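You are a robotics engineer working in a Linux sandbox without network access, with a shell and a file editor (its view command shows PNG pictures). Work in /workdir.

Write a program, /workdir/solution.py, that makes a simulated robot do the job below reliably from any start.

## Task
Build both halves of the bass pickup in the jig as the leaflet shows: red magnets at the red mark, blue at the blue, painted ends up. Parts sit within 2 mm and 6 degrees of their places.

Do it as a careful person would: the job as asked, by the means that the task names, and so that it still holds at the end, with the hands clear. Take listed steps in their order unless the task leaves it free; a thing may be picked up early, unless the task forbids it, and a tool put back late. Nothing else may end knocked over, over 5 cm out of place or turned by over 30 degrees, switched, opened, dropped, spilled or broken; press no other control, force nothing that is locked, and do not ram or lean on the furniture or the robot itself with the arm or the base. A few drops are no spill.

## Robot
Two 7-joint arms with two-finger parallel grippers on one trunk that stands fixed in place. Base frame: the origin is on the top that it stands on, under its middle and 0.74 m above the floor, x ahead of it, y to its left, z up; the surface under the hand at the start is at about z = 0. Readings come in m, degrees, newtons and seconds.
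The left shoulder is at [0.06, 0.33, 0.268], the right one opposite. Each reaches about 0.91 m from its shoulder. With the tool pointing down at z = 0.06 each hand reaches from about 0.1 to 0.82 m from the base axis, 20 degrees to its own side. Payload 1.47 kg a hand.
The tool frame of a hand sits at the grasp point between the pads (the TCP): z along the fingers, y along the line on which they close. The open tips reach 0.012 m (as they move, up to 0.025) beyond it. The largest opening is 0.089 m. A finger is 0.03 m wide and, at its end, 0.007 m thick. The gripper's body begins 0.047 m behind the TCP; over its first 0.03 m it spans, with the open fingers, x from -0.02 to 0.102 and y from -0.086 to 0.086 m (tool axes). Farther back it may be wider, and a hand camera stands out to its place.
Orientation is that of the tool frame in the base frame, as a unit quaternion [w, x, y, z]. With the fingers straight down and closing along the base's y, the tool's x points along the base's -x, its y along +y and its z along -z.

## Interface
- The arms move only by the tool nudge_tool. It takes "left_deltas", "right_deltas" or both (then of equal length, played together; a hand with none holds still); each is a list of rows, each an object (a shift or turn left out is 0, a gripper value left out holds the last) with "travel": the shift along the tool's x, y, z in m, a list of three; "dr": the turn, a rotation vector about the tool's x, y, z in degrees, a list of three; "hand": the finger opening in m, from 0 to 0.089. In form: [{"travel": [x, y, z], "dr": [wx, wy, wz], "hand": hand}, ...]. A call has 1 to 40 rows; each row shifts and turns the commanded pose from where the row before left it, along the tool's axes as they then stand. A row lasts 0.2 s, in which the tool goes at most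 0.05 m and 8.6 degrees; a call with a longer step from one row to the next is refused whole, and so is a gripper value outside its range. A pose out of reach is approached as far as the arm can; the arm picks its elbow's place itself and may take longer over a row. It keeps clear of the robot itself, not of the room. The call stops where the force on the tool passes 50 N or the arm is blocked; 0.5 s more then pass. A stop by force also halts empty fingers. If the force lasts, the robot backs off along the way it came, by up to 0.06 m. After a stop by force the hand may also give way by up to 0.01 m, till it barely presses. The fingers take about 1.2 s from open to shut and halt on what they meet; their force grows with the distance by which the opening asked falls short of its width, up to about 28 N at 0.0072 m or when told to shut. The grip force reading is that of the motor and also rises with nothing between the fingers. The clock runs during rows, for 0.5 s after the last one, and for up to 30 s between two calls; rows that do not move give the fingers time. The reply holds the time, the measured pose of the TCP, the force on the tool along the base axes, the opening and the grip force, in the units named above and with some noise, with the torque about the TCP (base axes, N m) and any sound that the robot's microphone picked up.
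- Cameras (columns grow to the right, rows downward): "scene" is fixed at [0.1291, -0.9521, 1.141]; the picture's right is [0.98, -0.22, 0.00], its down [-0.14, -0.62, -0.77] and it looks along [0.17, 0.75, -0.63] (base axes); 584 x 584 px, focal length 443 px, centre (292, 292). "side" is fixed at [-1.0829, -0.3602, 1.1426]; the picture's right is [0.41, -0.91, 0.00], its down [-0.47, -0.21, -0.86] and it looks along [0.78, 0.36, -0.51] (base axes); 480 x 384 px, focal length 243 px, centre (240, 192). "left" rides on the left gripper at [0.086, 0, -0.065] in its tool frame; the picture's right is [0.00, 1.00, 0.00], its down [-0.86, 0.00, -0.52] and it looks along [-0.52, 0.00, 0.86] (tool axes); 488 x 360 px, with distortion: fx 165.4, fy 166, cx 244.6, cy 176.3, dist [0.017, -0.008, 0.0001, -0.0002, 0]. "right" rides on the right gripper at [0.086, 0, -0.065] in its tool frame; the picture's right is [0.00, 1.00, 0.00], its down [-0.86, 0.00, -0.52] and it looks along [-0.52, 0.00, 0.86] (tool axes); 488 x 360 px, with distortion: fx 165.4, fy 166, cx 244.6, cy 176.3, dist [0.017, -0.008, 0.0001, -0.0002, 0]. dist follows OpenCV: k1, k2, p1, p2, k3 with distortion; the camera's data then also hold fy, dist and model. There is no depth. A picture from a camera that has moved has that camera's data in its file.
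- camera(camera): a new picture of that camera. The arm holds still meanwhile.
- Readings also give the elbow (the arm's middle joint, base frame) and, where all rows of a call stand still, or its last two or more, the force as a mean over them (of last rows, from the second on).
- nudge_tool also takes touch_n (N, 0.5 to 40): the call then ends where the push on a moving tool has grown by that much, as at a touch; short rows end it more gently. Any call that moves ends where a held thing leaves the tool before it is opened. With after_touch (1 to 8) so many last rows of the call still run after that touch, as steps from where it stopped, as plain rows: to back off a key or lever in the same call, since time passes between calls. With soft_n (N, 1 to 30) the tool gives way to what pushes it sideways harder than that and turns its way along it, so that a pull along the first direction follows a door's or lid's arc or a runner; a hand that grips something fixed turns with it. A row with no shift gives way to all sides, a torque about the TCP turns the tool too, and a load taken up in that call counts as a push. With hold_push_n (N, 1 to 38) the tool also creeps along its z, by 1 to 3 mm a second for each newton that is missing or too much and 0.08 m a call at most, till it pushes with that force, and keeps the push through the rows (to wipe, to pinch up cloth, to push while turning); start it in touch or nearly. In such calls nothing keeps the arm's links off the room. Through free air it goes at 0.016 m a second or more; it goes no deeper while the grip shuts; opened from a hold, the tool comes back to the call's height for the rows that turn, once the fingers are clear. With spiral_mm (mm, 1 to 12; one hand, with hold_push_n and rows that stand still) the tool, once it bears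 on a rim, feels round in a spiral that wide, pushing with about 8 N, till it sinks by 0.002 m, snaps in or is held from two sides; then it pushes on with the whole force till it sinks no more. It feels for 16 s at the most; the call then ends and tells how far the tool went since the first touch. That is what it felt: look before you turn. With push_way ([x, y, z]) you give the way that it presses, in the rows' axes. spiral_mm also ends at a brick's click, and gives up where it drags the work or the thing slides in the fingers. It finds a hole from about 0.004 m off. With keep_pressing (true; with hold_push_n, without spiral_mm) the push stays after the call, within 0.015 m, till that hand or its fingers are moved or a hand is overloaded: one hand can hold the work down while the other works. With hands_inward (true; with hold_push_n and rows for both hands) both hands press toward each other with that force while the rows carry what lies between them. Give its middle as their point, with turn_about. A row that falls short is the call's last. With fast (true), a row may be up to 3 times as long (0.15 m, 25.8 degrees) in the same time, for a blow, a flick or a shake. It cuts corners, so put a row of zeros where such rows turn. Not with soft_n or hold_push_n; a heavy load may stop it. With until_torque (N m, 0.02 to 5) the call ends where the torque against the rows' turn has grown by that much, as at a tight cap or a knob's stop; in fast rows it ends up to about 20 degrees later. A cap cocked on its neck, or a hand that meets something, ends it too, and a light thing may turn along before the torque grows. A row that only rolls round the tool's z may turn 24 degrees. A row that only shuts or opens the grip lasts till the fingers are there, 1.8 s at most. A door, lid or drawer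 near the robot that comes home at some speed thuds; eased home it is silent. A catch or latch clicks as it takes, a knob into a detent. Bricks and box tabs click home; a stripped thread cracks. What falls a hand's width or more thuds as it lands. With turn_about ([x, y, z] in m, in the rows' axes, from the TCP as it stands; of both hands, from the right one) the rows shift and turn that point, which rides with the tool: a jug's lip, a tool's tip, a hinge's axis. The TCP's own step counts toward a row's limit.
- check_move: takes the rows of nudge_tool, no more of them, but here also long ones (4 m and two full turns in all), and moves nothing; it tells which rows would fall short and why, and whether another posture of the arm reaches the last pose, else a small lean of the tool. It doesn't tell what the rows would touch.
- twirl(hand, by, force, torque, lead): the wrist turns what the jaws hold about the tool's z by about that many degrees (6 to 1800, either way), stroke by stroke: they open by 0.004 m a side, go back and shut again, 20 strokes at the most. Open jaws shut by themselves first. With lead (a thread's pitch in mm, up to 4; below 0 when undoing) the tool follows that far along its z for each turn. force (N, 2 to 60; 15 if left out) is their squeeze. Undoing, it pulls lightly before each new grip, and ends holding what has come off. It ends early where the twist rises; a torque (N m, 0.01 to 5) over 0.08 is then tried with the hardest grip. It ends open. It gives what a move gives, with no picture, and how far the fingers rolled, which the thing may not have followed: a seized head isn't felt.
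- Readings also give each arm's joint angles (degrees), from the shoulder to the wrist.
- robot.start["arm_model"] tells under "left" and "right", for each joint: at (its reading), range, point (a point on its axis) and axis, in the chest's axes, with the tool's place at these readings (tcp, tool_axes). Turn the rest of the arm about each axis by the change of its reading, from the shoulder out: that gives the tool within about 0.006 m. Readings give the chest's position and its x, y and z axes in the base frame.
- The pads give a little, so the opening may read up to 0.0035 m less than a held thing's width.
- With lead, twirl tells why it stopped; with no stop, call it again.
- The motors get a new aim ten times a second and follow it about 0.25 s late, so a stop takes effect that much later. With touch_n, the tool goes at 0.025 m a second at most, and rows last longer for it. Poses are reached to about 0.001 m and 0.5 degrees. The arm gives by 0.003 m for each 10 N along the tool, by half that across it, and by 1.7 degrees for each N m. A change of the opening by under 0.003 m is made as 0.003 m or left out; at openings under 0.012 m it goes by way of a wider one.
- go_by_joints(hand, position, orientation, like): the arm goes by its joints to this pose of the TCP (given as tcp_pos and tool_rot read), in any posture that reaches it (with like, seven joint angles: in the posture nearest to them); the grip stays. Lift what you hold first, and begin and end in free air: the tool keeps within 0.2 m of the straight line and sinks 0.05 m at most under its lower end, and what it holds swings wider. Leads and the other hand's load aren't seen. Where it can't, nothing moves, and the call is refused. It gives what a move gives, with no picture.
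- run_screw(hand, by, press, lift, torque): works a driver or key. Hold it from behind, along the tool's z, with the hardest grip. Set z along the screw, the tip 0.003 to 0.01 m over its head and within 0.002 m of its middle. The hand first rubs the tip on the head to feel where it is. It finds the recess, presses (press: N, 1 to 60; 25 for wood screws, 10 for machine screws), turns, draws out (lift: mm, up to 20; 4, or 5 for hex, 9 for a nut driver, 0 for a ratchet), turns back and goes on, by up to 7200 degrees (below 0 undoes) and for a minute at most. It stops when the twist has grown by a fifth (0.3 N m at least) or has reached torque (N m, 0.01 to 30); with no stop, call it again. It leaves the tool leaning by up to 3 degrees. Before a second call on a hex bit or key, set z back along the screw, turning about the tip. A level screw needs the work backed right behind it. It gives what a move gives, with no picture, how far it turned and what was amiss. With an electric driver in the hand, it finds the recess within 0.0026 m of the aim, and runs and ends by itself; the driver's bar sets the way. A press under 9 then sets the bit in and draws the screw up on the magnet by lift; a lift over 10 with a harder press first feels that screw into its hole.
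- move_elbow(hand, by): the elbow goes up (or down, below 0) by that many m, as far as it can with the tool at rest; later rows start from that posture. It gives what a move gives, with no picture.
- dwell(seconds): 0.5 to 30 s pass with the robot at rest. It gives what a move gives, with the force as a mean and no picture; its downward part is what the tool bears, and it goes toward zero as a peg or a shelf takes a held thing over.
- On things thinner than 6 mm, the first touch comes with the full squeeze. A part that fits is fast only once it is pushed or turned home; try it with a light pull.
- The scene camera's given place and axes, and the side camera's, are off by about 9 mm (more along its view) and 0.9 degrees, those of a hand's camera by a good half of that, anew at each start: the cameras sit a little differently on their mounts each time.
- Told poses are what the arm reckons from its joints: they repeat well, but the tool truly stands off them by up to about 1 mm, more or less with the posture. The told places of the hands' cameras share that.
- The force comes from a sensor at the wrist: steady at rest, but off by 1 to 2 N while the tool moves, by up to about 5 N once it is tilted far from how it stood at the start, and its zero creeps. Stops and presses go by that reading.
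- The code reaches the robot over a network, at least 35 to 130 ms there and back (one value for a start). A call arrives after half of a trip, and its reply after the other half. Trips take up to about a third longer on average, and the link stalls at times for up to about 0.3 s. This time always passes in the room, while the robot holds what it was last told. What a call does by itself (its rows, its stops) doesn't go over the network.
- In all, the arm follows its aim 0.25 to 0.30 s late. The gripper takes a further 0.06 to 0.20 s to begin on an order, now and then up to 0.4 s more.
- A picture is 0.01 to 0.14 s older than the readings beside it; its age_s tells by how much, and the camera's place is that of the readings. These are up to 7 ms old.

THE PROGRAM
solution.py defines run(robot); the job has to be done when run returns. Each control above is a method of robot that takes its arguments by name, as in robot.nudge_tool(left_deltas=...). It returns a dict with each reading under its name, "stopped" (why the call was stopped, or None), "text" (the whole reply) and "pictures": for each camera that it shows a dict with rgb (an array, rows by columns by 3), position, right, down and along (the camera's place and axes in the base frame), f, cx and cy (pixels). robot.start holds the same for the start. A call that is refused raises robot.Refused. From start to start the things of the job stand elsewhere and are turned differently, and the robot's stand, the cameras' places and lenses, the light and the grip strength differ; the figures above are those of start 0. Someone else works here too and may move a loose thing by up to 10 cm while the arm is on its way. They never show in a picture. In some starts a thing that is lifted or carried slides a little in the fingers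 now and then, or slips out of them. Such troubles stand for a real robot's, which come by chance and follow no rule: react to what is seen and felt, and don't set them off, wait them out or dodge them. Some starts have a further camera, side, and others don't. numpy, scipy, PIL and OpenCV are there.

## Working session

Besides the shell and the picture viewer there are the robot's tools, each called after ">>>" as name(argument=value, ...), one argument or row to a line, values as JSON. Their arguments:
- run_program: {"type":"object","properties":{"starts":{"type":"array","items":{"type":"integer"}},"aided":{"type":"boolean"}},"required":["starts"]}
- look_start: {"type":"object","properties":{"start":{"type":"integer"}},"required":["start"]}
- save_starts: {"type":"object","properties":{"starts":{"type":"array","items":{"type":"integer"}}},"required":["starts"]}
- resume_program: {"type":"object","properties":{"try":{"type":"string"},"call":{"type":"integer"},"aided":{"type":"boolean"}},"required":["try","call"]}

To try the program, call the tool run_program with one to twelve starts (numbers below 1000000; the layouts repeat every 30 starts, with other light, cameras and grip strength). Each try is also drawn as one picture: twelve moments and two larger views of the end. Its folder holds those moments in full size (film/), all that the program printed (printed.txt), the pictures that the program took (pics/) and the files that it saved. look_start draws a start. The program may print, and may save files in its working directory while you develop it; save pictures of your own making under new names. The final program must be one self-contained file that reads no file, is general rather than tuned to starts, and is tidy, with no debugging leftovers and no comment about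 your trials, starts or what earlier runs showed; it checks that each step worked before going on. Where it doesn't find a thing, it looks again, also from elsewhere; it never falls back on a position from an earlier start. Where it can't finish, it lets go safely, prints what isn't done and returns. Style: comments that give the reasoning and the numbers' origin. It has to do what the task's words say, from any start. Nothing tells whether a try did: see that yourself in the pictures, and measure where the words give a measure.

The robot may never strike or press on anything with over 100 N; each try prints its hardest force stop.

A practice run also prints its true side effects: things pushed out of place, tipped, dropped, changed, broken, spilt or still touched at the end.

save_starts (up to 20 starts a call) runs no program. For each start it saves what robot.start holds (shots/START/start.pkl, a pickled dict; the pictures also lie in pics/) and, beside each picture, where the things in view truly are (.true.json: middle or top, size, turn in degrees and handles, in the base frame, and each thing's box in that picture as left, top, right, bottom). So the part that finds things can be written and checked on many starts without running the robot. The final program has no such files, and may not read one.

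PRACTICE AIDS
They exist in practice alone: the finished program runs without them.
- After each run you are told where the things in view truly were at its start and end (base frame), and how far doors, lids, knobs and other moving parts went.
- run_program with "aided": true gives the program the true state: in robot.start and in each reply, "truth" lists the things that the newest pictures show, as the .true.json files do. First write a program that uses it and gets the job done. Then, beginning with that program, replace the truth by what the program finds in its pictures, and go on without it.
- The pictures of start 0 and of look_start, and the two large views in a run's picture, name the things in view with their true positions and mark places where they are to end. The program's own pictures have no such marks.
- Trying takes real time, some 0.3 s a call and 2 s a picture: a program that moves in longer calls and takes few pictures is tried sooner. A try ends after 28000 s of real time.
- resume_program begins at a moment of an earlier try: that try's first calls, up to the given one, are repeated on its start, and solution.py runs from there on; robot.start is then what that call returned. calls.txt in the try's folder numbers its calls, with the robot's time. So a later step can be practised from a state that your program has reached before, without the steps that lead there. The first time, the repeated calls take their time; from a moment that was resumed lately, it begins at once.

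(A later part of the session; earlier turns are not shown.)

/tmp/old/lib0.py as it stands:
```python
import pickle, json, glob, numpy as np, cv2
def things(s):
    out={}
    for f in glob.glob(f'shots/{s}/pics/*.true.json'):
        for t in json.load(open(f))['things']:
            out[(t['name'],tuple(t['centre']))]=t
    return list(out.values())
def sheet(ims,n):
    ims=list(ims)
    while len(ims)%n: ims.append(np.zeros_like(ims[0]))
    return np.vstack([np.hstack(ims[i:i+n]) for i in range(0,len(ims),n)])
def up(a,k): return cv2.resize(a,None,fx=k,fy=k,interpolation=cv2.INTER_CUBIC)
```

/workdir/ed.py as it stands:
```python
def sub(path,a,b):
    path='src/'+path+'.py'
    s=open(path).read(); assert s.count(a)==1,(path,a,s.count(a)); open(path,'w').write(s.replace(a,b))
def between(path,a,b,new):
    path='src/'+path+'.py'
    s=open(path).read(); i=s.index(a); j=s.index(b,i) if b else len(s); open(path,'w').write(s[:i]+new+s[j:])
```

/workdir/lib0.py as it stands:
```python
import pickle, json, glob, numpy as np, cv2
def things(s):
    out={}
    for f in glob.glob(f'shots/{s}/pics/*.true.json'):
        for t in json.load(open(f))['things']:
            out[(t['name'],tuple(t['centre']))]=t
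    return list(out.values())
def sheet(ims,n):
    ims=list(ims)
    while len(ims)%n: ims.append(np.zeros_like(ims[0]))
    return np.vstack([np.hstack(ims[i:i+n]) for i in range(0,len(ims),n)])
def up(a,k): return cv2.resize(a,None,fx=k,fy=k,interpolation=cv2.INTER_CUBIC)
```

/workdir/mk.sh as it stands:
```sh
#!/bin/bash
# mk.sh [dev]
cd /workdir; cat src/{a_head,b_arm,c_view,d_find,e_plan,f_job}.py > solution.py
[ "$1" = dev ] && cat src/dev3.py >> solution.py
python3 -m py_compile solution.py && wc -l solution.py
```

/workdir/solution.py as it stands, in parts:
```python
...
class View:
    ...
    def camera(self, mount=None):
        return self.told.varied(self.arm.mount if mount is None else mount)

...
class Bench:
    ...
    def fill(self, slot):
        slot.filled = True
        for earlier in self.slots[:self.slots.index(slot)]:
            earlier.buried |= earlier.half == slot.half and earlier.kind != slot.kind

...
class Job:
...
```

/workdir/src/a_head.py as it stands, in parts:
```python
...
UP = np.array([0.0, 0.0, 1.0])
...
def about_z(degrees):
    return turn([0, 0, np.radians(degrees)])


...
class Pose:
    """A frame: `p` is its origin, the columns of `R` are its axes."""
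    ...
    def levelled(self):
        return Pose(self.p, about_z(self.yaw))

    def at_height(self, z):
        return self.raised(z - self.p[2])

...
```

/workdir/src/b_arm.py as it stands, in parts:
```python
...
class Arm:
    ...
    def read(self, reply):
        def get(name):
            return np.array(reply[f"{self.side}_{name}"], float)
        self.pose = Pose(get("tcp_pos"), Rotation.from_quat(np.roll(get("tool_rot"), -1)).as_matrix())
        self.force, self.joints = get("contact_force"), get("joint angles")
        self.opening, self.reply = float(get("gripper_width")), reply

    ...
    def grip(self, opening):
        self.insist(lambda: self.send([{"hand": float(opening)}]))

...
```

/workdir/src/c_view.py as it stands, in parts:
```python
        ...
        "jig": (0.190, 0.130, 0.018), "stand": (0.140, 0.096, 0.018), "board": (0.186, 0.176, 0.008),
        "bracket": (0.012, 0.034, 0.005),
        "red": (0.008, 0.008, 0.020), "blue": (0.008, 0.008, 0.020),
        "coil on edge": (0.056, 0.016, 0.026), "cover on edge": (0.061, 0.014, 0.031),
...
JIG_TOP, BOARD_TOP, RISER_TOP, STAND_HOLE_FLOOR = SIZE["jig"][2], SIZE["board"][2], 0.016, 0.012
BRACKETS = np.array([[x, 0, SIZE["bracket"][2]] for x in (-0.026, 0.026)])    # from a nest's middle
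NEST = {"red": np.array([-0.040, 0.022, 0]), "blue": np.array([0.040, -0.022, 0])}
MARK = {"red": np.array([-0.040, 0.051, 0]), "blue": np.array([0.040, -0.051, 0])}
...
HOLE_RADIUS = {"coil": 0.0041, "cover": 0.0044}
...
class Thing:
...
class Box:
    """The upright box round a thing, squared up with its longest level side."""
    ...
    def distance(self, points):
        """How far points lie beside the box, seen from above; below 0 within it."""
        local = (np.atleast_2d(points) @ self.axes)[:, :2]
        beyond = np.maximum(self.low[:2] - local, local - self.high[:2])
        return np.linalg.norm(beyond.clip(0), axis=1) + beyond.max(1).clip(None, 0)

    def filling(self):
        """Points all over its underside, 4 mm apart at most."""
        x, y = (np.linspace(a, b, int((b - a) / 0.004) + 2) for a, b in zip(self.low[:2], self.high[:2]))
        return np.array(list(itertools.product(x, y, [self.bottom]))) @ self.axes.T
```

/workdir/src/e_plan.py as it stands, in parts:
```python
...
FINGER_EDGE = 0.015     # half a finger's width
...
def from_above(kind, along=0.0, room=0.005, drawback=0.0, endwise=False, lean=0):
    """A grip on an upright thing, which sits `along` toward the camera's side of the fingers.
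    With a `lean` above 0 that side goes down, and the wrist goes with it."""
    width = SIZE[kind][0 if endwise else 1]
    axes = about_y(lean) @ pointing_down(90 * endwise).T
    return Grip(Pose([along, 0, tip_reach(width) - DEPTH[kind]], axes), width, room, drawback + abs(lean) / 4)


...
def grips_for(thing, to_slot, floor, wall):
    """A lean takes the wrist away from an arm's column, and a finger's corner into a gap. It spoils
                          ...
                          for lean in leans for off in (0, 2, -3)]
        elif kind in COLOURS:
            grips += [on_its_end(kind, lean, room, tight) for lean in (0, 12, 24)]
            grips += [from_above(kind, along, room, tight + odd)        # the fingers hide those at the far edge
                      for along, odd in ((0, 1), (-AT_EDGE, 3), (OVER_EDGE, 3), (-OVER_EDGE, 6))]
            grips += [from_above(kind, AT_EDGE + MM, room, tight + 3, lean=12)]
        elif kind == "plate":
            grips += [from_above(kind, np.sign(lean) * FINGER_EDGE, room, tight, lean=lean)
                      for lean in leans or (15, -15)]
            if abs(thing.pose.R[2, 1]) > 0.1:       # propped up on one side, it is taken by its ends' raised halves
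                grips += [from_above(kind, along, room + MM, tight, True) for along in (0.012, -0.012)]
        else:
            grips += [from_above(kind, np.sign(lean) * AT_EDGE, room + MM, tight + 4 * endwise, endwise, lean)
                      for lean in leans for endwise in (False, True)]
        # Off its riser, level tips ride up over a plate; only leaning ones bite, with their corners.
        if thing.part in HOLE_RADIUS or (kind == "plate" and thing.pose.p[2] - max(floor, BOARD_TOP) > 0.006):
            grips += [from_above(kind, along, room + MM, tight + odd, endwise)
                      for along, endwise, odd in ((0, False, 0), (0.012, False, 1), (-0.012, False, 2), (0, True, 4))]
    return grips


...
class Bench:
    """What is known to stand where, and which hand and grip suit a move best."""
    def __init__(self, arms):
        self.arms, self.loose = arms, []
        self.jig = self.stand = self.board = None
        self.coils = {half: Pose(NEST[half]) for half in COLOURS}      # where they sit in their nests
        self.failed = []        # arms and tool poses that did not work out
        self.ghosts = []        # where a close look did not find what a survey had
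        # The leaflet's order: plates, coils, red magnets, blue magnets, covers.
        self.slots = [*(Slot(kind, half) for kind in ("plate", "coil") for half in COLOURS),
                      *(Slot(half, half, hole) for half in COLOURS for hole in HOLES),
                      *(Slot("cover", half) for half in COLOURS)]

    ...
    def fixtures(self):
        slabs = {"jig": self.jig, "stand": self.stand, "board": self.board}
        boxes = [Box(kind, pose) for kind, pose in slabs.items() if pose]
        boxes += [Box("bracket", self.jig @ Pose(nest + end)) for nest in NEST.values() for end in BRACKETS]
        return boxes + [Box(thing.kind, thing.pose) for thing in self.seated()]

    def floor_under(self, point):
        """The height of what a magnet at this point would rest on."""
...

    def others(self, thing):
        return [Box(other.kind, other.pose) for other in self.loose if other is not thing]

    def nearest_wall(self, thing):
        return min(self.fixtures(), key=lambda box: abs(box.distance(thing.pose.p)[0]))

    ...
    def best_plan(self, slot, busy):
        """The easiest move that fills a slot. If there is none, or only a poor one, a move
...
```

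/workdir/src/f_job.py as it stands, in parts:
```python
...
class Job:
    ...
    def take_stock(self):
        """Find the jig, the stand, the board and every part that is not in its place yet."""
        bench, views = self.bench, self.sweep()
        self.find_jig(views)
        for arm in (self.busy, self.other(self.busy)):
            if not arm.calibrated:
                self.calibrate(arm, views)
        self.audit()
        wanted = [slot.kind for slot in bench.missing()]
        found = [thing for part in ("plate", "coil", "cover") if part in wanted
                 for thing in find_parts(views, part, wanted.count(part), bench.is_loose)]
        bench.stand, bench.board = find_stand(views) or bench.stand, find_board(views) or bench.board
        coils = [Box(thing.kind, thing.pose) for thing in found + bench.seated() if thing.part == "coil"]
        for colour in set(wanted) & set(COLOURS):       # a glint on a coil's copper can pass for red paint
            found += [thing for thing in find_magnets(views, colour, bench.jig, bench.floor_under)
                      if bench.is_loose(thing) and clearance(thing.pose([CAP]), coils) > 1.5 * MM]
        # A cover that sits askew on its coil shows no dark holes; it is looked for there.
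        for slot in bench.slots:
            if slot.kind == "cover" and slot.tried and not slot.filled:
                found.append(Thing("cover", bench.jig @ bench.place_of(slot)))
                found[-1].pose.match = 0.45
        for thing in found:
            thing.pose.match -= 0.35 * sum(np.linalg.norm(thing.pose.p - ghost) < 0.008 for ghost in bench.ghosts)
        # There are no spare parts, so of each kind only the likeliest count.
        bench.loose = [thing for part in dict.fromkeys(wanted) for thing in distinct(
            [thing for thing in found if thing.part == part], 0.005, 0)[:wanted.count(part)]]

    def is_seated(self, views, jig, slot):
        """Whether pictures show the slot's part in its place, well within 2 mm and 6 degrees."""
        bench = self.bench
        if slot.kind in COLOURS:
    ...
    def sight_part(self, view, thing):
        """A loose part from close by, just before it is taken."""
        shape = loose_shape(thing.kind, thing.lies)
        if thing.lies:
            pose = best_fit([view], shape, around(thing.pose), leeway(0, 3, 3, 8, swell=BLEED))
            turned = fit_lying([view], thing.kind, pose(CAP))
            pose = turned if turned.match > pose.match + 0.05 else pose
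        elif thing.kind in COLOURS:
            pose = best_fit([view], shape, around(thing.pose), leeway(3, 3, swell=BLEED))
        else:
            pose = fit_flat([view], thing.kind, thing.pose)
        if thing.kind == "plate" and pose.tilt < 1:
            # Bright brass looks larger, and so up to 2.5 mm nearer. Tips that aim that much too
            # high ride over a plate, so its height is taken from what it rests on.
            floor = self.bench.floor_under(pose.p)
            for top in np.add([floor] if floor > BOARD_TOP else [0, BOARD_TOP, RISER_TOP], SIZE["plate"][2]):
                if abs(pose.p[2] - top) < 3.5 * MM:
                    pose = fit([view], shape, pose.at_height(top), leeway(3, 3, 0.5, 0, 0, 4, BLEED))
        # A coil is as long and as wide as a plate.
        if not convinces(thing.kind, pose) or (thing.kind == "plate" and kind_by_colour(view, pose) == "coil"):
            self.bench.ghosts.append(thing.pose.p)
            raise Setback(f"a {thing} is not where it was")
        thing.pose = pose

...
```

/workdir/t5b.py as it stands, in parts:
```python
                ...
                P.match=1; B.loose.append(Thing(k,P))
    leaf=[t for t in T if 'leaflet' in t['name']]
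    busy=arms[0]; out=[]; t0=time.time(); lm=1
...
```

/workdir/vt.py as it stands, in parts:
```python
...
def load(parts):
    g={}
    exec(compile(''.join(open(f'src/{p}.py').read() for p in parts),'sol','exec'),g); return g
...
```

```bash
cd /workdir && python3 - <<'E'
import glob,re
R=[]
for f in sorted(glob.glob('runs/*/dbg.txt')):
    L=open(f).read().split('\n')
    for i,l in enumerate(L):
        if l.startswith('PLAN a plate') and 'drawback' in l:
            blk=L[i+1:i+9]
            p=[b for b in blk if b.strip().startswith('part')]; fe=[b for b in blk if b.strip().startswith('feel')]; g=[b for b in blk if b.strip().startswith('grip')]
            if p and fe and g:
                pz=eval(re.search(r'part (\[.*?\])',p[0]).group(1))[2]
                sh=eval(re.search(r'short (\[.*?\])',fe[0]).group(1))[2]
                z=eval(re.search(r' p (\[.*?\])',fe[0]).group(1))[2]
                w=float(g[0].split()[-1]); db=float(re.search(r'drawback ([\d.]+)',l).group(1))
                if 15<pz<23 and db<3: R.append((z,pz,sh,w,f[5:16],'True' in fe[0]))
R.sort()
for r in R: print(r)
E
```

```text
(37.0, 15.7, -0.3, 55.9, '044_start83', False)
(38.2, 18.2, 1.1, 28.2, '016_start10', False)
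(38.3, 17.6, 0.5, 26.0, '022_start21', False)
(38.4, 17.4, 0.1, 25.9, '030_start16', False)
(38.4, 17.9, 0.6, 26.0, '019_start21', False)
(38.5, 17.8, 0.4, 25.8, '037_start62', False)
(38.6, 17.8, 0.3, 25.9, '032_start12', False)
(38.6, 17.8, 0.3, 26.0, '022_start21', False)
(38.6, 17.8, 0.3, 26.1, '040_start71', False)
(38.6, 17.8, 0.4, 25.8, '030_start5/', False)
(38.7, 18.0, 0.4, 26.0, '023_start53', False)
(38.7, 18.1, 0.5, 25.9, '023_start34', False)
(38.7, 18.5, 0.9, 25.9, '033_start3/', False)
(38.8, 18.0, 0.4, 26.0, '030_start46', False)
(38.8, 18.2, 0.6, 25.9, '016_start19', False)
(38.9, 18.0, 0.2, 25.5, '016_start19', False)
(38.9, 18.0, 0.2, 25.8, '037_start64', False)
(38.9, 18.1, 0.3, 25.8, '037_start62', False)
(38.9, 18.1, 0.3, 26.0, '023_start46', False)
(38.9, 18.2, 0.4, 25.9, '027_start12', False)
(38.9, 18.6, 0.8, 26.0, '027_start46', False)
(39.0, 17.9, -0.0, 28.1, '016_start21', False)
(39.0, 18.5, 0.6, 26.0, '022_start1/', False)
(39.1, 18.4, 0.4, 25.9, '022_start12', False)
(39.3, 18.0, -0.2, 26.0, '023_start46', False)
(39.3, 18.2, -0.0, 26.0, '023_start38', False)
(39.3, 18.2, 0.0, 27.9, '016_start10', False)
(39.3, 18.2, 0.1, 26.0, '037_start69', False)
(39.4, 18.2, -0.1, 26.0, '037_start67', False)
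(39.4, 18.3, 0.0, 25.9, '032_start34', False)
(39.4, 18.4, 0.1, 25.8, '037_start62', False)
(39.4, 18.5, 0.2, 25.9, '032_start34', False)
(39.4, 18.5, 0.3, 26.0, '023_start53', False)
(39.4, 18.6, 0.3, 25.9, '023_start12', False)
(39.5, 18.4, 0.1, 25.8, '037_start66', False)
(39.5, 18.5, 0.1, 25.9, '032_start12', False)
(39.5, 18.7, 0.3, 26.0, '033_start1/', False)
(39.5, 18.9, 0.6, 25.9, '027_start12', False)
(39.6, 17.5, -1.0, 27.2, '016_start21', False)
(39.6, 17.9, -0.6, 26.0, '037_start68', False)
(39.6, 18.1, -0.4, 25.9, '022_start12', False)
(39.6, 18.4, -0.0, 26.0, '019_start19', False)
(39.7, 18.2, -0.4, 25.9, '032_start28', False)
(39.7, 18.2, -0.4, 26.0, '037_start67', False)
(39.7, 18.5, -0.0, 26.0, '033_start1/', False)
(39.7, 18.6, -0.0, 26.0, '037_start69', False)
(39.7, 18.7, 0.1, 25.8, '037_start64', False)
(39.7, 18.7, 0.2, 25.8, '027_start5/', False)
(39.7, 18.9, 0.3, 25.9, '033_start28', False)
(39.8, 18.6, -0.1, 26.0, '027_start46', False)
(39.8, 18.6, -0.1, 26.0, '040_start87', False)
(39.8, 18.7, -0.0, 25.9, '033_start3/', False)
(39.8, 18.7, -0.0, 26.0, '037_start68', False)
(39.8, 19.1, 0.4, 25.9, '032_start28', False)
(40.0, 18.4, -0.5, 26.0, '040_start87', False)
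(40.0, 18.6, -0.3, 25.8, '030_start5/', False)
(40.0, 18.8, -0.1, 25.9, '033_start28', False)
(40.0, 19.0, 0.1, 25.8, '037_start66', False)
(40.1, 19.2, 0.2, 26.0, '023_start47', False)
(40.2, 18.6, -0.5, 26.0, '023_start38', False)
(40.2, 19.0, -0.1, 25.8, '027_start5/', False)
(40.3, 18.6, -0.6, 26.0, '022_start1/', False)
(40.3, 18.8, -0.4, 26.0, '023_start47', False)
(40.4, 18.6, -0.7, 25.9, '023_start34', False)
(40.4, 18.9, -0.4, 25.9, '023_start12', False)
(40.4, 19.0, -0.3, 25.8, '030_start0/', False)
(40.4, 19.2, -0.1, 25.8, '032_start10', False)
(40.4, 19.6, 0.4, 25.9, '040_start83', False)
(40.5, 19.0, -0.4, 25.8, '027_start0/', False)
(40.5, 19.2, -0.2, 26.0, '033_start47', False)
(40.6, 18.8, -0.7, 26.0, '019_start19', False)
(40.6, 19.4, -0.1, 26.0, '033_start47', False)
(40.6, 19.5, -0.0, 26.1, '040_start71', False)
(40.9, 19.6, -0.2, 25.8, '032_start10', False)
(41.1, 19.9, -0.1, 25.9, '040_start83', False)
(41.1, 19.9, -0.1, 26.0, '022_start1/', False)
(41.1, 20.4, 0.4, 25.8, '019_start10', False)
(41.2, 19.8, -0.2, 25.8, '030_start0/', False)
(41.2, 20.0, -0.0, 26.0, '033_start47', False)
(41.7, 20.4, -0.1, 25.8, '019_start10', False)
(42.3, 19.8, -1.4, 0.0, '019_start21', True)
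(43.0, 22.0, -1.2, 0.0, '019_start10', True)
(43.1, 22.0, -1.3, 0.0, '019_start21', True)
(43.4, 22.0, -1.6, 0.0, '019_start21', True)
```

```bash
cd /workdir && python3 - <<'E'
import glob,re
R=[]
for f in sorted(glob.glob('runs/0[2-4]*/dbg.txt')):
    L=open(f).read().split('\n')
    for i,l in enumerate(L):
        if 'TRY plate' in l:
            fe=[b for b in L[max(i-4,0):i] if b.strip().startswith('feel')]
            g=[b for b in L[:i] if b.strip().startswith('grip')]
            if fe and g:
                sh=eval(re.search(r'short (\[.*?\])',fe[-1]).group(1))[2]
                fz=eval(re.search(r' f (\[.*?\])',fe[-1]).group(1))[2]
                gz=eval(re.search(r' p (\[.*?\])',g[-1]).group(1))[2]
                R.append((round(-sh-2.5,1),fz,gz,l.split()[-2:],f[5:16]))
R.sort()
for r in R: print(r)
E
```

```text
(-2.7, -0.7, 40.5, ['0', 'True'], '030_start0/')
(-2.3, 1.7, 46.4, ['0', 'True'], '044_start83')
(-1.9, 0.7, 46.0, ['0', 'True'], '032_start12')
(-1.6, 0.7, 46.1, ['0', 'True'], '030_start46')
(-1.6, 2.9, 45.8, ['0', 'True'], '030_start16')
(-1.5, 1.6, 40.1, ['0', 'True'], '023_start47')
(-1.4, 2.2, 46.3, ['0', 'True'], '032_start28')
(-1.3, 0.4, 40.2, ['0', 'True'], '023_start38')
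(-1.3, 3.4, 39.8, ['1', 'True'], '037_start68')
(-1.1, 5.5, 40.0, ['0', 'True'], '040_start87')
(-1.0, 2.0, 39.4, ['0', 'True'], '027_start5/')
(-1.0, 2.0, 40.1, ['0', 'True'], '033_start3/')
(-0.9, 0.3, 40.8, ['0', 'True'], '033_start47')
(-0.9, 0.7, 40.9, ['0', 'True'], '040_start71')
(-0.9, 1.9, 39.4, ['0', 'True'], '037_start66')
(-0.9, 2.8, 40.6, ['0', 'True'], '023_start34')
(-0.9, 4.4, 38.9, ['0', 'True'], '037_start62')
(-0.8, 2.8, 38.5, ['0', 'True'], '022_start21')
(-0.7, 3.4, 39.7, ['0', 'True'], '027_start0/')
(-0.7, 4.0, 38.7, ['0', 'True'], '022_start21')
(-0.7, 4.5, 39.0, ['1', 'True'], '027_start12')
(-0.6, 2.8, 41.0, ['0', 'True'], '032_start10')
(-0.6, 5.0, 40.0, ['0', 'True'], '030_start16')
(-0.5, 0.4, 39.3, ['0', 'True'], '032_start34')
(-0.5, 0.5, 39.6, ['0', 'True'], '033_start28')
(-0.5, 3.1, 40.0, ['0', 'True'], '033_start28')
(-0.4, -0.2, 40.1, ['0', 'True'], '033_start3/')
(-0.4, 0.9, 40.5, ['0', 'True'], '033_start47')
(-0.4, 2.7, 39.6, ['0', 'True'], '037_start68')
(-0.3, 3.9, 40.2, ['0', 'True'], '027_start5/')
(-0.3, 4.7, 40.1, ['2', 'True'], '023_start47')
(-0.2, 0.4, 38.7, ['0', 'True'], '030_start46')
(-0.2, 0.8, 38.6, ['0', 'True'], '023_start53')
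(-0.2, 0.8, 40.0, ['0', 'True'], '037_start66')
(-0.2, 4.5, 39.6, ['0', 'True'], '037_start67')
(-0.2, 4.7, 39.9, ['0', 'True'], '022_start1/')
(-0.1, 0.7, 39.5, ['0', 'True'], '032_start28')
(-0.1, 3.4, 39.8, ['0', 'True'], '037_start64')
(-0.1, 4.4, 39.5, ['3', 'True'], '032_start34')
(-0.1, 5.0, 39.3, ['1', 'True'], '023_start38')
(0.0, 0.7, 39.8, ['0', 'True'], '027_start12')
(0.0, 0.8, 38.7, ['0', 'True'], '040_start71')
(0.0, 0.8, 38.8, ['0', 'True'], '023_start34')
(0.1, 3.5, 40.1, ['0', 'True'], '030_start5/')
(0.1, 4.4, 40.5, ['2', 'True'], '040_start83')
(0.4, 0.4, 38.7, ['0', 'True'], '030_start5/')
(0.4, 0.7, 39.5, ['0', 'True'], '033_start1/')
(0.4, 0.9, 39.4, ['0', 'True'], '037_start67')
(0.4, 1.3, 43.0, ['0', 'True'], '027_start46')
(0.4, 1.5, 39.8, ['0', 'True'], '037_start69')
(0.4, 3.6, 39.4, ['2', 'True'], '037_start69')
(0.5, 0.8, 39.6, ['2', 'True'], '032_start12')
(0.6, 0.7, 39.1, ['0', 'True'], '022_start12')
(0.8, 0.4, 38.9, ['0', 'True'], '037_start64')
(0.8, 0.4, 41.3, ['2', 'True'], '032_start10')
(0.8, 0.6, 39.4, ['0', 'True'], '023_start53')
(0.9, -0.1, 39.3, ['0', 'True'], '023_start46')
(1.0, 0.0, 40.1, ['0', 'True'], '040_start87')
(1.1, 6.2, 38.6, ['0', 'True'], '037_start62')
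(1.2, -0.4, 39.8, ['1', 'True'], '033_start1/')
(1.2, 1.2, 39.8, ['2', 'True'], '032_start28')
(1.3, 0.9, 47.1, ['4', 'True'], '040_start83')
(1.3, 1.3, 56.3, ['0', 'True'], '032_start28')
(1.6, -0.2, 39.2, ['0', 'True'], '023_start12')
(1.6, 0.7, 38.7, ['2', 'True'], '032_start12')
(1.7, -0.2, 40.3, ['0', 'True'], '023_start12')
(1.8, 0.5, 39.6, ['0', 'True'], '022_start12')
(1.8, 0.8, 47.1, ['0', 'False'], '040_start83')
(1.8, 0.9, 39.5, ['1', 'False'], '032_start34')
(1.9, 0.5, 39.8, ['0', 'False'], '033_start1/')
(2.0, -0.3, 39.4, ['1', 'False'], '037_start69')
(2.0, 1.0, 39.5, ['0', 'False'], '032_start34')
(2.0, 1.1, 39.5, ['2', 'False'], '032_start34')
(2.2, -0.1, 39.8, ['0', 'False'], '037_start68')
(2.4, 0.4, 39.3, ['0', 'False'], '023_start38')
(2.7, 0.3, 39.4, ['0', 'False'], '037_start69')
(2.9, 0.1, 40.1, ['0', 'False'], '023_start47')
(2.9, 0.1, 40.1, ['1', 'False'], '023_start47')
(2.9, 0.2, 38.7, ['0', 'False'], '032_start12')
(3.4, 0.2, 39.0, ['0', 'False'], '027_start12')
(3.6, -0.2, 38.7, ['1', 'False'], '032_start12')
(3.7, 0.5, 41.3, ['1', 'False'], '032_start10')
(3.7, 0.6, 40.5, ['0', 'False'], '040_start83')
(3.7, 0.8, 39.6, ['0', 'False'], '032_start12')
(3.8, 0.5, 41.3, ['0', 'False'], '032_start10')
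(3.9, 0.1, 41.2, ['0', 'False'], '022_start1/')
(4.0, 0.7, 39.6, ['1', 'False'], '032_start12')
(4.1, 0.2, 40.5, ['1', 'False'], '040_start83')
(4.2, -0.2, 38.9, ['0', 'False'], '032_start28')
(4.2, 0.7, 47.1, ['1', 'False'], '040_start83')
(4.3, 1.0, 39.8, ['1', 'False'], '032_start28')
(4.3, 1.2, 39.8, ['0', 'False'], '032_start28')
(5.1, 0.0, 47.1, ['2', 'False'], '040_start83')
(5.4, 0.6, 47.1, ['3', 'False'], '040_start83')
```

```bash
cd /workdir && cp -r src src_bak_v3 && python3 - <<'E'
from ed import *
sub('c_view','''        "bracket": (0.012, 0.034, 0.005),
''','''        "bracket": (0.012, 0.034, 0.005), "riser": (0.007, 0.024, 0.008),
''')
sub('c_view','''NEST = {"red"''','''RISERS = np.array([[x, 0, 0] for x in (-0.019, 0.019)])                       # from a plate's middle
NEST = {"red"''')
sub('e_plan','''                      for lean in leans or (15, -15)]
''','''                      for lean in leans or (15, -15)]
            grips += [from_above(kind, np.sign(lean) * FINGER_EDGE, room, tight + 2, True, lean) for lean in leans]
''')
sub('e_plan','''        self.arms, self.loose = arms, []
''','''        self.arms, self.loose, self.risers = arms, [], []
''')
sub('e_plan','''        boxes += [Box("bracket", self.jig''','''        boxes += [Box("riser", pose) for pose in self.risers]
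        boxes += [Box("bracket", self.jig''')
sub('e_plan','''    def others(self, thing):
''','''    def is_on_risers(self, thing):
        """Whether it is a plate that stands well above the board, or above whatever else is under it."""
        return thing.kind == "plate" and thing.pose.p[2] - max(self.floor_under(thing.pose.p), BOARD_TOP) > 0.006

    def others(self, thing):
''')
sub('f_job','''[floor] if floor > BOARD_TOP else''','''[floor] if floor > RISER_TOP else''')
sub('f_job','''0.005, 0)[:wanted.count(part)]]
''','''0.005, 0)[:wanted.count(part)]]
        # The plates hide their risers at first, and so tell where these are.
        bench.risers = bench.risers or [thing.pose.levelled().at_height(RISER_TOP) @ Pose(end)
                                        for thing in bench.loose if bench.is_on_risers(thing) for end in RISERS]
''')
E
grep -n "floor" src/e_plan.py; grep -n -A6 "def levelled\|def at_height" src/a_head.py
```

```text
38:    """A grip on a lying magnet. The tips aim 1.5 mm below its underside, to stop on the floor.
55:def grips_for(thing, to_slot, floor, wall):
89:        if thing.part in HOLE_RADIUS or (kind == "plate" and thing.pose.p[2] - max(floor, BOARD_TOP) > 0.006):
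198:    def floor_under(self, point):
203:        for places, floor in holes:
204:            if np.linalg.norm((places - point)[:, :2], axis=1).min() < MAGNET_RADIUS and point[2] < floor + 0.024:
205:                return floor
210:        return thing.kind == "plate" and thing.pose.p[2] - max(self.floor_under(thing.pose.p), BOARD_TOP) > 0.006
258:                points, floor = tool(np.vstack([grip.fingers, CAMERA])), Box(thing.kind, pose).bottom
259:                # The floor merely stops the tips; but if it does so early, they get no hold.
260:                cost += 10 * max((floor - points[:, 2].min()) / MM - 1.5, 0) ** 2
261:                points[:, 2] = np.maximum(points[:, 2], floor + 1.5 * MM)
280:        grips = grips_for(thing, slot, self.floor_under(thing.pose.p + UP * 0.004), self.nearest_wall(thing))
108:    def levelled(self):
109-        return Pose(self.p, about_z(self.yaw))
110-
111:    def at_height(self, z):
112-        return self.raised(z - self.p[2])
113-
114-    def varied(self, change):
115-        """Shifted by change[:3] and turned by change[3:], along and about its own axes."""
116-        return self @ Pose(change[:3], turn(change[3:]))
117-
```

```bash
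cd /workdir && python3 - <<'E'
from ed import *
sub('e_plan','def grips_for(thing, to_slot, floor, wall):','def grips_for(thing, to_slot, on_risers, wall):')
sub('e_plan','''        if thing.part in HOLE_RADIUS or (kind == "plate" and thing.pose.p[2] - max(floor, BOARD_TOP) > 0.006):''','''        if thing.part in HOLE_RADIUS or on_risers:''')
sub('e_plan','''self.floor_under(thing.pose.p + UP * 0.004), self.nearest_wall(thing))''','''self.is_on_risers(thing), self.nearest_wall(thing))''')
sub('e_plan','''        return thing.kind == "plate" and thing.pose.p[2] - max(self.floor_under(thing.pose.p), BOARD_TOP) > 0.006
''','''        floor = self.floor_under(thing.pose.p + UP * 0.004)     # a survey may put it that much too low
        return thing.kind == "plate" and thing.pose.p[2] - max(floor, BOARD_TOP) > 0.006
''')
sub('e_plan','''Off its riser, level''','''Off its risers, level''')
s=open('t5b.py').read()
s=s.replace("    leaf=[t for t","    if hasattr(B,'risers'): B.risers=[t.pose.levelled().at_height(RISER_TOP)@Pose(e) for t in B.loose if B.is_on_risers(t) for e in RISERS]\n    leaf=[t for t")
open('t5b.py','w').write(s)
E
nproc; (for k in 0 1 2; do python3 t5b.py $(seq $k 3 29) > v/t5_v4_$k.txt & done; wait); cat v/t5_v4_?.txt | sort -n | cut -c1-130 > v/t5_v4.txt; paste -d'\n' <(grep -E '^[0-9]' v/t5_v2.txt | sort -n | cut -c1-130) <(grep -E '^[0-9]' v/t5_v4.txt)
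```

```text
2
0 L1 L0 L1 L0 R14(6) R16(8) -- -- R0 R4 -- -- L4 L3 leaf 74 t 3.2
0 L1 L0 L1 L0 R14(6) R16(8) -- -- R0 R4 -- -- L4 L3 leaf 74 t 4.3
1 L0 R1 R0 R0 R0 L1 L6 L!5(3) L~1 L0 L0 L3 L4(3) L2 R2 leaf 51 t 9.3
1 L0 R1 R0 R0 R0 L1 L6 L!6(4) L~1 L0 L0 L3 L4(3) L2 R2 leaf 51 t 13.8
2 L1 L0 L1 L1 R5(3) R4(3) R4(3) R5(3) R1 R1 R2 R2 L3 R3 leaf 51 t 9.5
2 L1 L0 L1 L1 R5(3) R4(3) R4(3) R5(3) R1 R1 R2 R2 L3 R3 leaf 51 t 14.3
3 L1 L1 L1 L1 L1 R3 R6(3) R10(3) R0 R0 R2 R11(3) R3 R3 leaf 68 t 9.2
3 L1 L1 L1 L1 L1 R3 R6(3) R10(3) R0 R0 R2 R11(3) R3 R3 leaf 68 t 13.9
4 L1 L1 L1 L1 L0 L0 R1 L!7(1) L~0 L0 L0 L~1 R8(3) L3 L4 leaf 1000 t 8.1
4 L1 L1 L1 L1 L0 L0 R1 L!5(1) L~1 L0 L0 L~1 R8(3) L3 L4 leaf 1000 t 15.0
5 L0 L2 L0 L2 R1 R1 R7(3) R9(6) R4(3) R4(3) R10(6) R17(6) R2 L4 leaf 1000 t 8.4
5 L0 L2 L0 L2 R1 R1 R7(3) R9(6) R4(3) R4(3) R10(6) R17(6) R2 L4 leaf 1000 t 12.5
6 L1 R2 R1 R1 R1 L1 L3 L6(3) L0 L0 L1 L!7(3) L~0 L1 L2 leaf 64 t 7.8
6 L1 R2 R1 R1 R1 L1 L3 L6(3) L0 L0 L1 L!13(8) L~1 L1 L2 leaf 64 t 12.4
7 L1 L1 L0 L1 L0 L0 L1 -- L0 L0 L0 L5(3) L2 L3 leaf 50 t 8.3
7 L1 L1 L0 L1 L0 L0 L1 -- L0 L0 L0 L5(3) L2 L3 leaf 50 t 11.9
8 L0 R1 R0 R1 R0 L6 L6(3) -- L0 L1 -- -- L1 R2 leaf 46 t 5.5
8 L0 R1 R0 R1 R0 L6 L6(3) -- L0 L1 -- -- L1 R2 leaf 46 t 7.2
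9 L0 L1 L0 L1 -- -- -- -- R2 -- -- -- R2 L5 leaf 61 t 1.4
9 L0 L1 L0 L1 -- -- -- -- R2 -- -- -- R2 L5 leaf 61 t 2.0
10 L1 L1 L1 R3 R0 R0 R0 R0 R0 R0 R0 R5(3) L3 L4 leaf 61 t 9.9
10 L1 L1 L1 R3 R0 R0 R0 R0 R0 R0 R0 R5(3) L3 L4 leaf 61 t 12.5
11 L1 R2 R1 R1 R0 L1 R7(3) L!7(4) R~2 R1 L2 L2 L4 L1 L2 leaf 44 t 8.7
11 L1 R2 R1 R1 R0 L1 R7(3) L!11(8) L~1 L1 L1 L2 L4 L1 L2 leaf 44 t 13.5
12 L0 R1 R0 R1 R0 L1 R!1(0) R~1 -- R0 L~1 L4 R!12(4) R~0 R1 R2 leaf 42 t 4.6
12 L0 R1 R0 R1 R0 R~0 L1 -- L0 L4 L~15(2) R!10(4) R~0 R1 R2 leaf 42 t 7.0
13 L1 L1 L1 L1 L0 L0 R1 R3 R0 R0 R0 R0 L3 L3 leaf 44 t 9.7
13 L1 L1 L1 L1 L0 L0 R1 R3 R0 R0 R0 R0 L3 L3 leaf 44 t 13.2
14 L1 L1 L0 L1 L0 L1 L1 L5(3) L0 L0 L~1 L9(3) L3 L3 leaf 40 t 10.6
14 L1 L1 L0 L1 L0 L1 L1 L5(3) L0 L0 L~4 L9(3) L3 L3 leaf 40 t 15.2
15 L1 L1 L0 L1 L0 L0 L1 L~14(2) L0 L0 R2 R5(3) L3 L3 leaf 1000 t 9.4
15 L1 L1 L0 L1 L0 L0 L1 L!3(2) L~0 L0 L0 R2 R5(3) L3 L3 leaf 1000 t 16.5
16 R2 R!8(4) R4(3) R1 L!10(7) L1 L0 L0 L~1 XX L0 L0 L7(6) L~9 L2 L2 leaf 62 t 8.2
16 R2 R!6(5) R4(3) R1 L!10(7) L1 L0 L0 L~1 XX L0 L0 L~5 L7(6) L2 L2 leaf 62 t 12.6
17 L0 R1 R0 R0 R0 R0 L1 L8(6) L9(3) L10(3) L17(3) R!1(0) R~1 R1 R2 leaf 54 t 7.4
17 L0 R1 R0 R0 R0 R0 L1 L8(6) L9(3) L10(3) L17(3) R!3(0) R~1 R1 R2 leaf 54 t 13.1
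18 L0 R1 R0 R0 R0 R0 L1 L0 L0 L0 L3 L9(3) L1 R13(4) leaf 52 t 8.2
18 L0 R1 R0 R0 R0 R0 L1 L0 L0 L0 L3 L9(3) L1 R13(4) leaf 52 t 12.6
19 L1 L1 L0 L1 L0 L0 L0 L1 L0 L0 L0 L6(3) L2 L3 leaf 41 t 9.3
19 L1 L1 L0 L1 L0 L0 L0 L1 L0 L0 L0 L6(3) L2 L3 leaf 41 t 13.8
20 L1 L1 L0 L2 R1 R4(3) R4(3) R!0(0) R~1 R1 R2 R4(3) R9(3) R2 L3 leaf 50 t 6.3
20 L1 L1 L0 L2 R1 R4(3) R4(3) R!0(0) R~1 R1 R2 R4(3) R9(3) R2 L3 leaf 50 t 12.7
21 L0 L0 L0 L0 R~1 R1 R4(3) R9(6) R0 R0 R3 R~6 R1 R2 leaf 40 t 5.1
21 L0 L0 L0 L0 R2 R4(3) R9(6) R!1(0) R~0 R0 R0 R3 R!8(7) L~1 L1 L1 leaf 40 t 11.2
22 L0 L0 L0 R1 R0 R0 R0 R3 R0 R0 R0 R3 R2 R2 leaf 1000 t 6.9
22 L0 L0 L0 R1 R0 R0 R0 R3 R0 R0 R0 R3 R2 R2 leaf 1000 t 10.2
23 L0 L0 L0 L1 R1 R4(3) R4(3) -- R3 R!0(0) R~0 -- -- R1 L2 leaf 56 t 3.3
23 L0 L0 L0 L1 R1 R4(3) R4(3) -- R3 R!0(0) R~1 -- -- R1 L2 leaf 56 t 7.6
24 L1 L1 L0 L0 L0 L0 L1 R2 R0 R0 R0 L3 L3 L3 leaf 78 t 10.8
24 L1 L1 L0 L0 L0 L0 L1 R2 R0 R0 R0 L3 L3 L3 leaf 78 t 16.3
25 L1 R2 R1 R3(2) R0 L1 L0 R5(3) R0 L~4 -- -- L2 L2 leaf 63 t 5.0
25 L1 R2 R1 R3(2) R0 L1 L0 R5(3) R0 R!1(0) R~1 -- -- R2 R2 leaf 63 t 9.9
26 L1 L1 L1 L1 L0 L1 R2 R!1(0) R~0 R0 R0 R~0 R5(3) R2 R3 leaf 50 t 8.0
26 L1 L1 L1 L1 L0 L1 R2 R!4(4) R~1 R0 R0 R5(3) R!4(1) R~0 R2 R3 leaf 50 t 17.3
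27 L0 R2 R0 R1 R0 R0 R0 R7(3) R0 R1 R2 R3 R2 L3 leaf 69 t 10.6
27 L0 R2 R0 R1 R0 R0 R0 R7(3) R0 R1 R2 R3 R2 L3 leaf 69 t 15.1
28 L0 L1 L0 L1 L0 L0 L1 L!2(0) L~1 L0 L0 L0 R2 R4 R6(4) leaf 87 t 8.2
28 L0 L1 L0 L1 L0 L0 L1 R~4 R0 R0 R0 R1 R4 R6(4) leaf 87 t 7.2
29 L1 L1 L1 L7(1) R1 R0 R0 R3(3) R0 R0 R0 R7(6) R2 R2 leaf 1000 t 7.8
29 L1 L1 L1 L7(1) R1 R0 R0 R3(3) R0 R0 R0 R7(6) R2 R2 leaf 1000 t 7.2
```

```bash
cd /workdir && sed -n 186,212p runs/051_start91/calls.txt | tr '\n' ';'; cat > t53.py <<'E'
# flat plates fallen around the risers: can the planner fetch them?
from vt import *
import sys
G=load(['a_head','b_arm','c_view','d_find','e_plan']); globals().update(G)
st=pickle.load(open('shots/0/start.pkl','rb'))
class RR: start=st
rng=np.random.default_rng(1); out={}
for n in range(90):
    bx,by=[(.275,.135),(.325,.185),(.325,-.015),(.275,-.015)][n%4]
    arms=[Arm(RR,'left'),Arm(RR,'right')]; B=Bench(arms)
    B.jig=Pose([bx-.03,by-.225,.018],about_z(rng.uniform(0,360))); B.board=Pose([bx,by,.008])
    B.risers=[Pose([bx-.066,by+s*.045,.016],about_z(90))@Pose(e) for s in(1,-1) for e in RISERS]
    while 1:
        P=Pose([bx-.066+rng.uniform(-.03,.045),by+rng.uniform(-.08,.08),.010],about_z(rng.uniform(0,360)))
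        f=Box('plate',P).filling(); d=min(Box('riser',r).distance(f).min() for r in B.risers)
        if 0<d<.008: break
    P.match=1; B.loose=[Thing('plate',P)]
    try:
        plan,sl=B.best_plan(B.slots[0],arms[0]); k=('direct' if sl else 'aside','end' if plan.grip.width>.04 else 'side',int(plan.cost//10)*10)
    except Setback: k='none'; print(ps(P) if 0 else (P.p-[bx,by,0]).round(3),round(P.yaw))
    out[k]=out.get(k,0)+1
print(out)
E
python3 t53.py
```

```text
186 221.4 s nudge_tool;187 223.0 s nudge_tool;188 223.1 s camera;189 224.1 s nudge_tool;190 226.5 s nudge_tool;191 227.3 s nudge_tool;192 228.3 s nudge_tool;193 229.3 s nudge_tool;194 229.3 s check_move;195 230.6 s nudge_tool;196 230.7 s camera;197 230.8 s check_move;198 231.8 s nudge_tool;199 231.8 s camera;200 231.9 s check_move;201 232.7 s nudge_tool;202 234.8 s go_by_joints;203 234.9 s check_move;204 236.2 s nudge_tool;205 236.3 s camera;206 237.1 s nudge_tool;207 240.1 s nudge_tool;208 240.1 s check_move;209 241.1 s nudge_tool;210 244.2 s go_by_joints;211 244.2 s check_move;212 245.8 s nudge_tool;{('direct', 'side', 0): 49, ('aside', 'end', 20): 1, ('aside', 'end', 0): 20, ('direct', 'side', 10): 13, ('aside', 'end', 10): 1, ('direct', 'side', 20): 6}
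```

>>> save_starts(
  starts=[91],
)

```text
shots/91: start.pkl, pics/000_scene.true.json, pics/000_right.true.json, pics/000_left.true.json, pics/000_side.true.json
```

```bash
cd /workdir && cat > src/probe91.py <<'E'

PATIENCE=5
_adv=Job.advance
def _a(s,slot):
    if slot.kind=='coil': raise RuntimeError('plates done')
    _adv(s,slot)
Job.advance=_a
_run2=run
def run(robot):
    st=pickle.load(open('/workdir/shots/91/start.pkl','rb'))
    new=dict(robot.start); 
    for k in('arm_model','chest position','chest axes'): new[k]=st[k]
    new['pictures']={s:robot.camera(camera=s)['pictures'][s] for s in('left','right')}
    class R:
        start=new
        def __getattr__(s,n): return getattr(robot,n)
    _j=Job.__init__
    def ji(s,r):
        _j(s,r)
        for sl in s.bench.slots[:1]: s.bench.fill(sl); sl.tried=True
        s.bench.risers=[Pose([.208,y,.016],about_z(a))@Pose(e) for y,a in((.09,87.8),(.1799,92.7)) for e in RISERS]
        for a in s.arms: a.eye=np.array([.086,0,-.065])
    Job.__init__=ji
    _run2(R())
E
./mk.sh dev && cat src/probe91.py >> solution.py
```

```text
1937 solution.py
```

>>> resume_program(
  try="051_start91",
  call=199,
  aided=true,
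)

```text
start 91: the program ran to its end; ended at 644 s after 401 calls; force stops 1, the hardest at 50 N; side effects: none; picture: runs/054_start91/film.png
truly, at the start (base frame, m): pickup jig middle [0.221, -0.093, 0.012], turned -36.0 degrees; brass base plate middle [0.209, 0.18, 0.017], turned -87.0 degrees; wound coil middle [0.272, 0.154, 0.016], turned -90.0 degrees; pickup cover middle [0.248, 0.296, 0.007], turned 132.0 degrees; north pole magnet middle [0.19, -0.27, 0.004], turned -82.0 degrees; north pole magnet middle [0.234, -0.284, 0.022], turned -90.0 degrees; north pole magnet middle [0.286, -0.316, 0.022], turned -90.0 degrees; north pole magnet middle [0.315, -0.307, 0.01], turned -3.0 degrees; brass base plate middle [0.209, 0.09, 0.017], turned -92.0 degrees; wound coil middle [0.343, 0.164, 0.016], turned 10.0 degrees; pickup cover middle [0.337, 0.09, 0.015], turned -96.0 degrees; south pole magnet middle [0.286, -0.252, 0.022], turned -90.0 degrees; south pole magnet middle [0.314, -0.256, 0.01], turned 72.0 degrees; south pole magnet middle [0.234, -0.316, 0.022], turned -90.0 degrees; south pole magnet middle [0.234, -0.348, 0.022], turned -90.0 degrees; pickup leaflet middle [0.497, -0.086, 0.133], turned -89.0 degrees
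truly, at the end (base frame, m): pickup jig middle [0.221, -0.093, 0.012], turned -36.0 degrees; brass base plate middle [0.242, -0.136, 0.022], turned -37.0 degrees; wound coil middle [0.272, 0.154, 0.016], turned -90.0 degrees; pickup cover middle [0.248, 0.296, 0.007], turned 132.0 degrees; north pole magnet middle [0.19, -0.27, 0.004], turned -82.0 degrees; north pole magnet middle [0.234, -0.284, 0.022], turned -90.0 degrees; north pole magnet middle [0.286, -0.316, 0.022], turned -90.0 degrees; north pole magnet middle [0.315, -0.307, 0.01], turned -3.0 degrees; brass base plate middle [0.202, -0.051, 0.019], turned -36.0 degrees; wound coil middle [0.343, 0.164, 0.016], turned 10.0 degrees; pickup cover middle [0.337, 0.09, 0.015], turned -96.0 degrees; south pole magnet middle [0.286, -0.252, 0.022], turned -90.0 degrees; south pole magnet middle [0.314, -0.256, 0.01], turned 72.0 degrees; south pole magnet middle [0.234, -0.316, 0.022], turned -90.0 degrees; south pole magnet middle [0.234, -0.348, 0.022], turned -90.0 degrees
the fingers did not get hold of a plate; looking again
a plate at the blue mark does not seem to sit right; looking again
no hand can get at the part for a plate at the blue mark; looking again
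no hand can get at the part for a plate at the blue mark; looking again
the fingers did not get hold of a plate; looking again
Not done: a plate at the blue mark; a coil at the red mark; a coil at the blue mark; a red magnet at the red mark; a red magnet at the red mark; a red magnet at the red mark; a red magnet at the red mark; a blue magnet at the blue mark; a blue magnet at the blue mark; a blue magnet at the blue mark; a blue magnet at the blue mark; a cover at the red mark; a cover at the blue mark
```

```bash
cd /workdir && cp v/final_v3.py.txt solution.py && grep -v "look #\|loose [rbc]" runs/053_start91/dbg.txt | cut -c1-190
```

```text
grep: runs/053_start91/dbg.txt: No such file or directory
```

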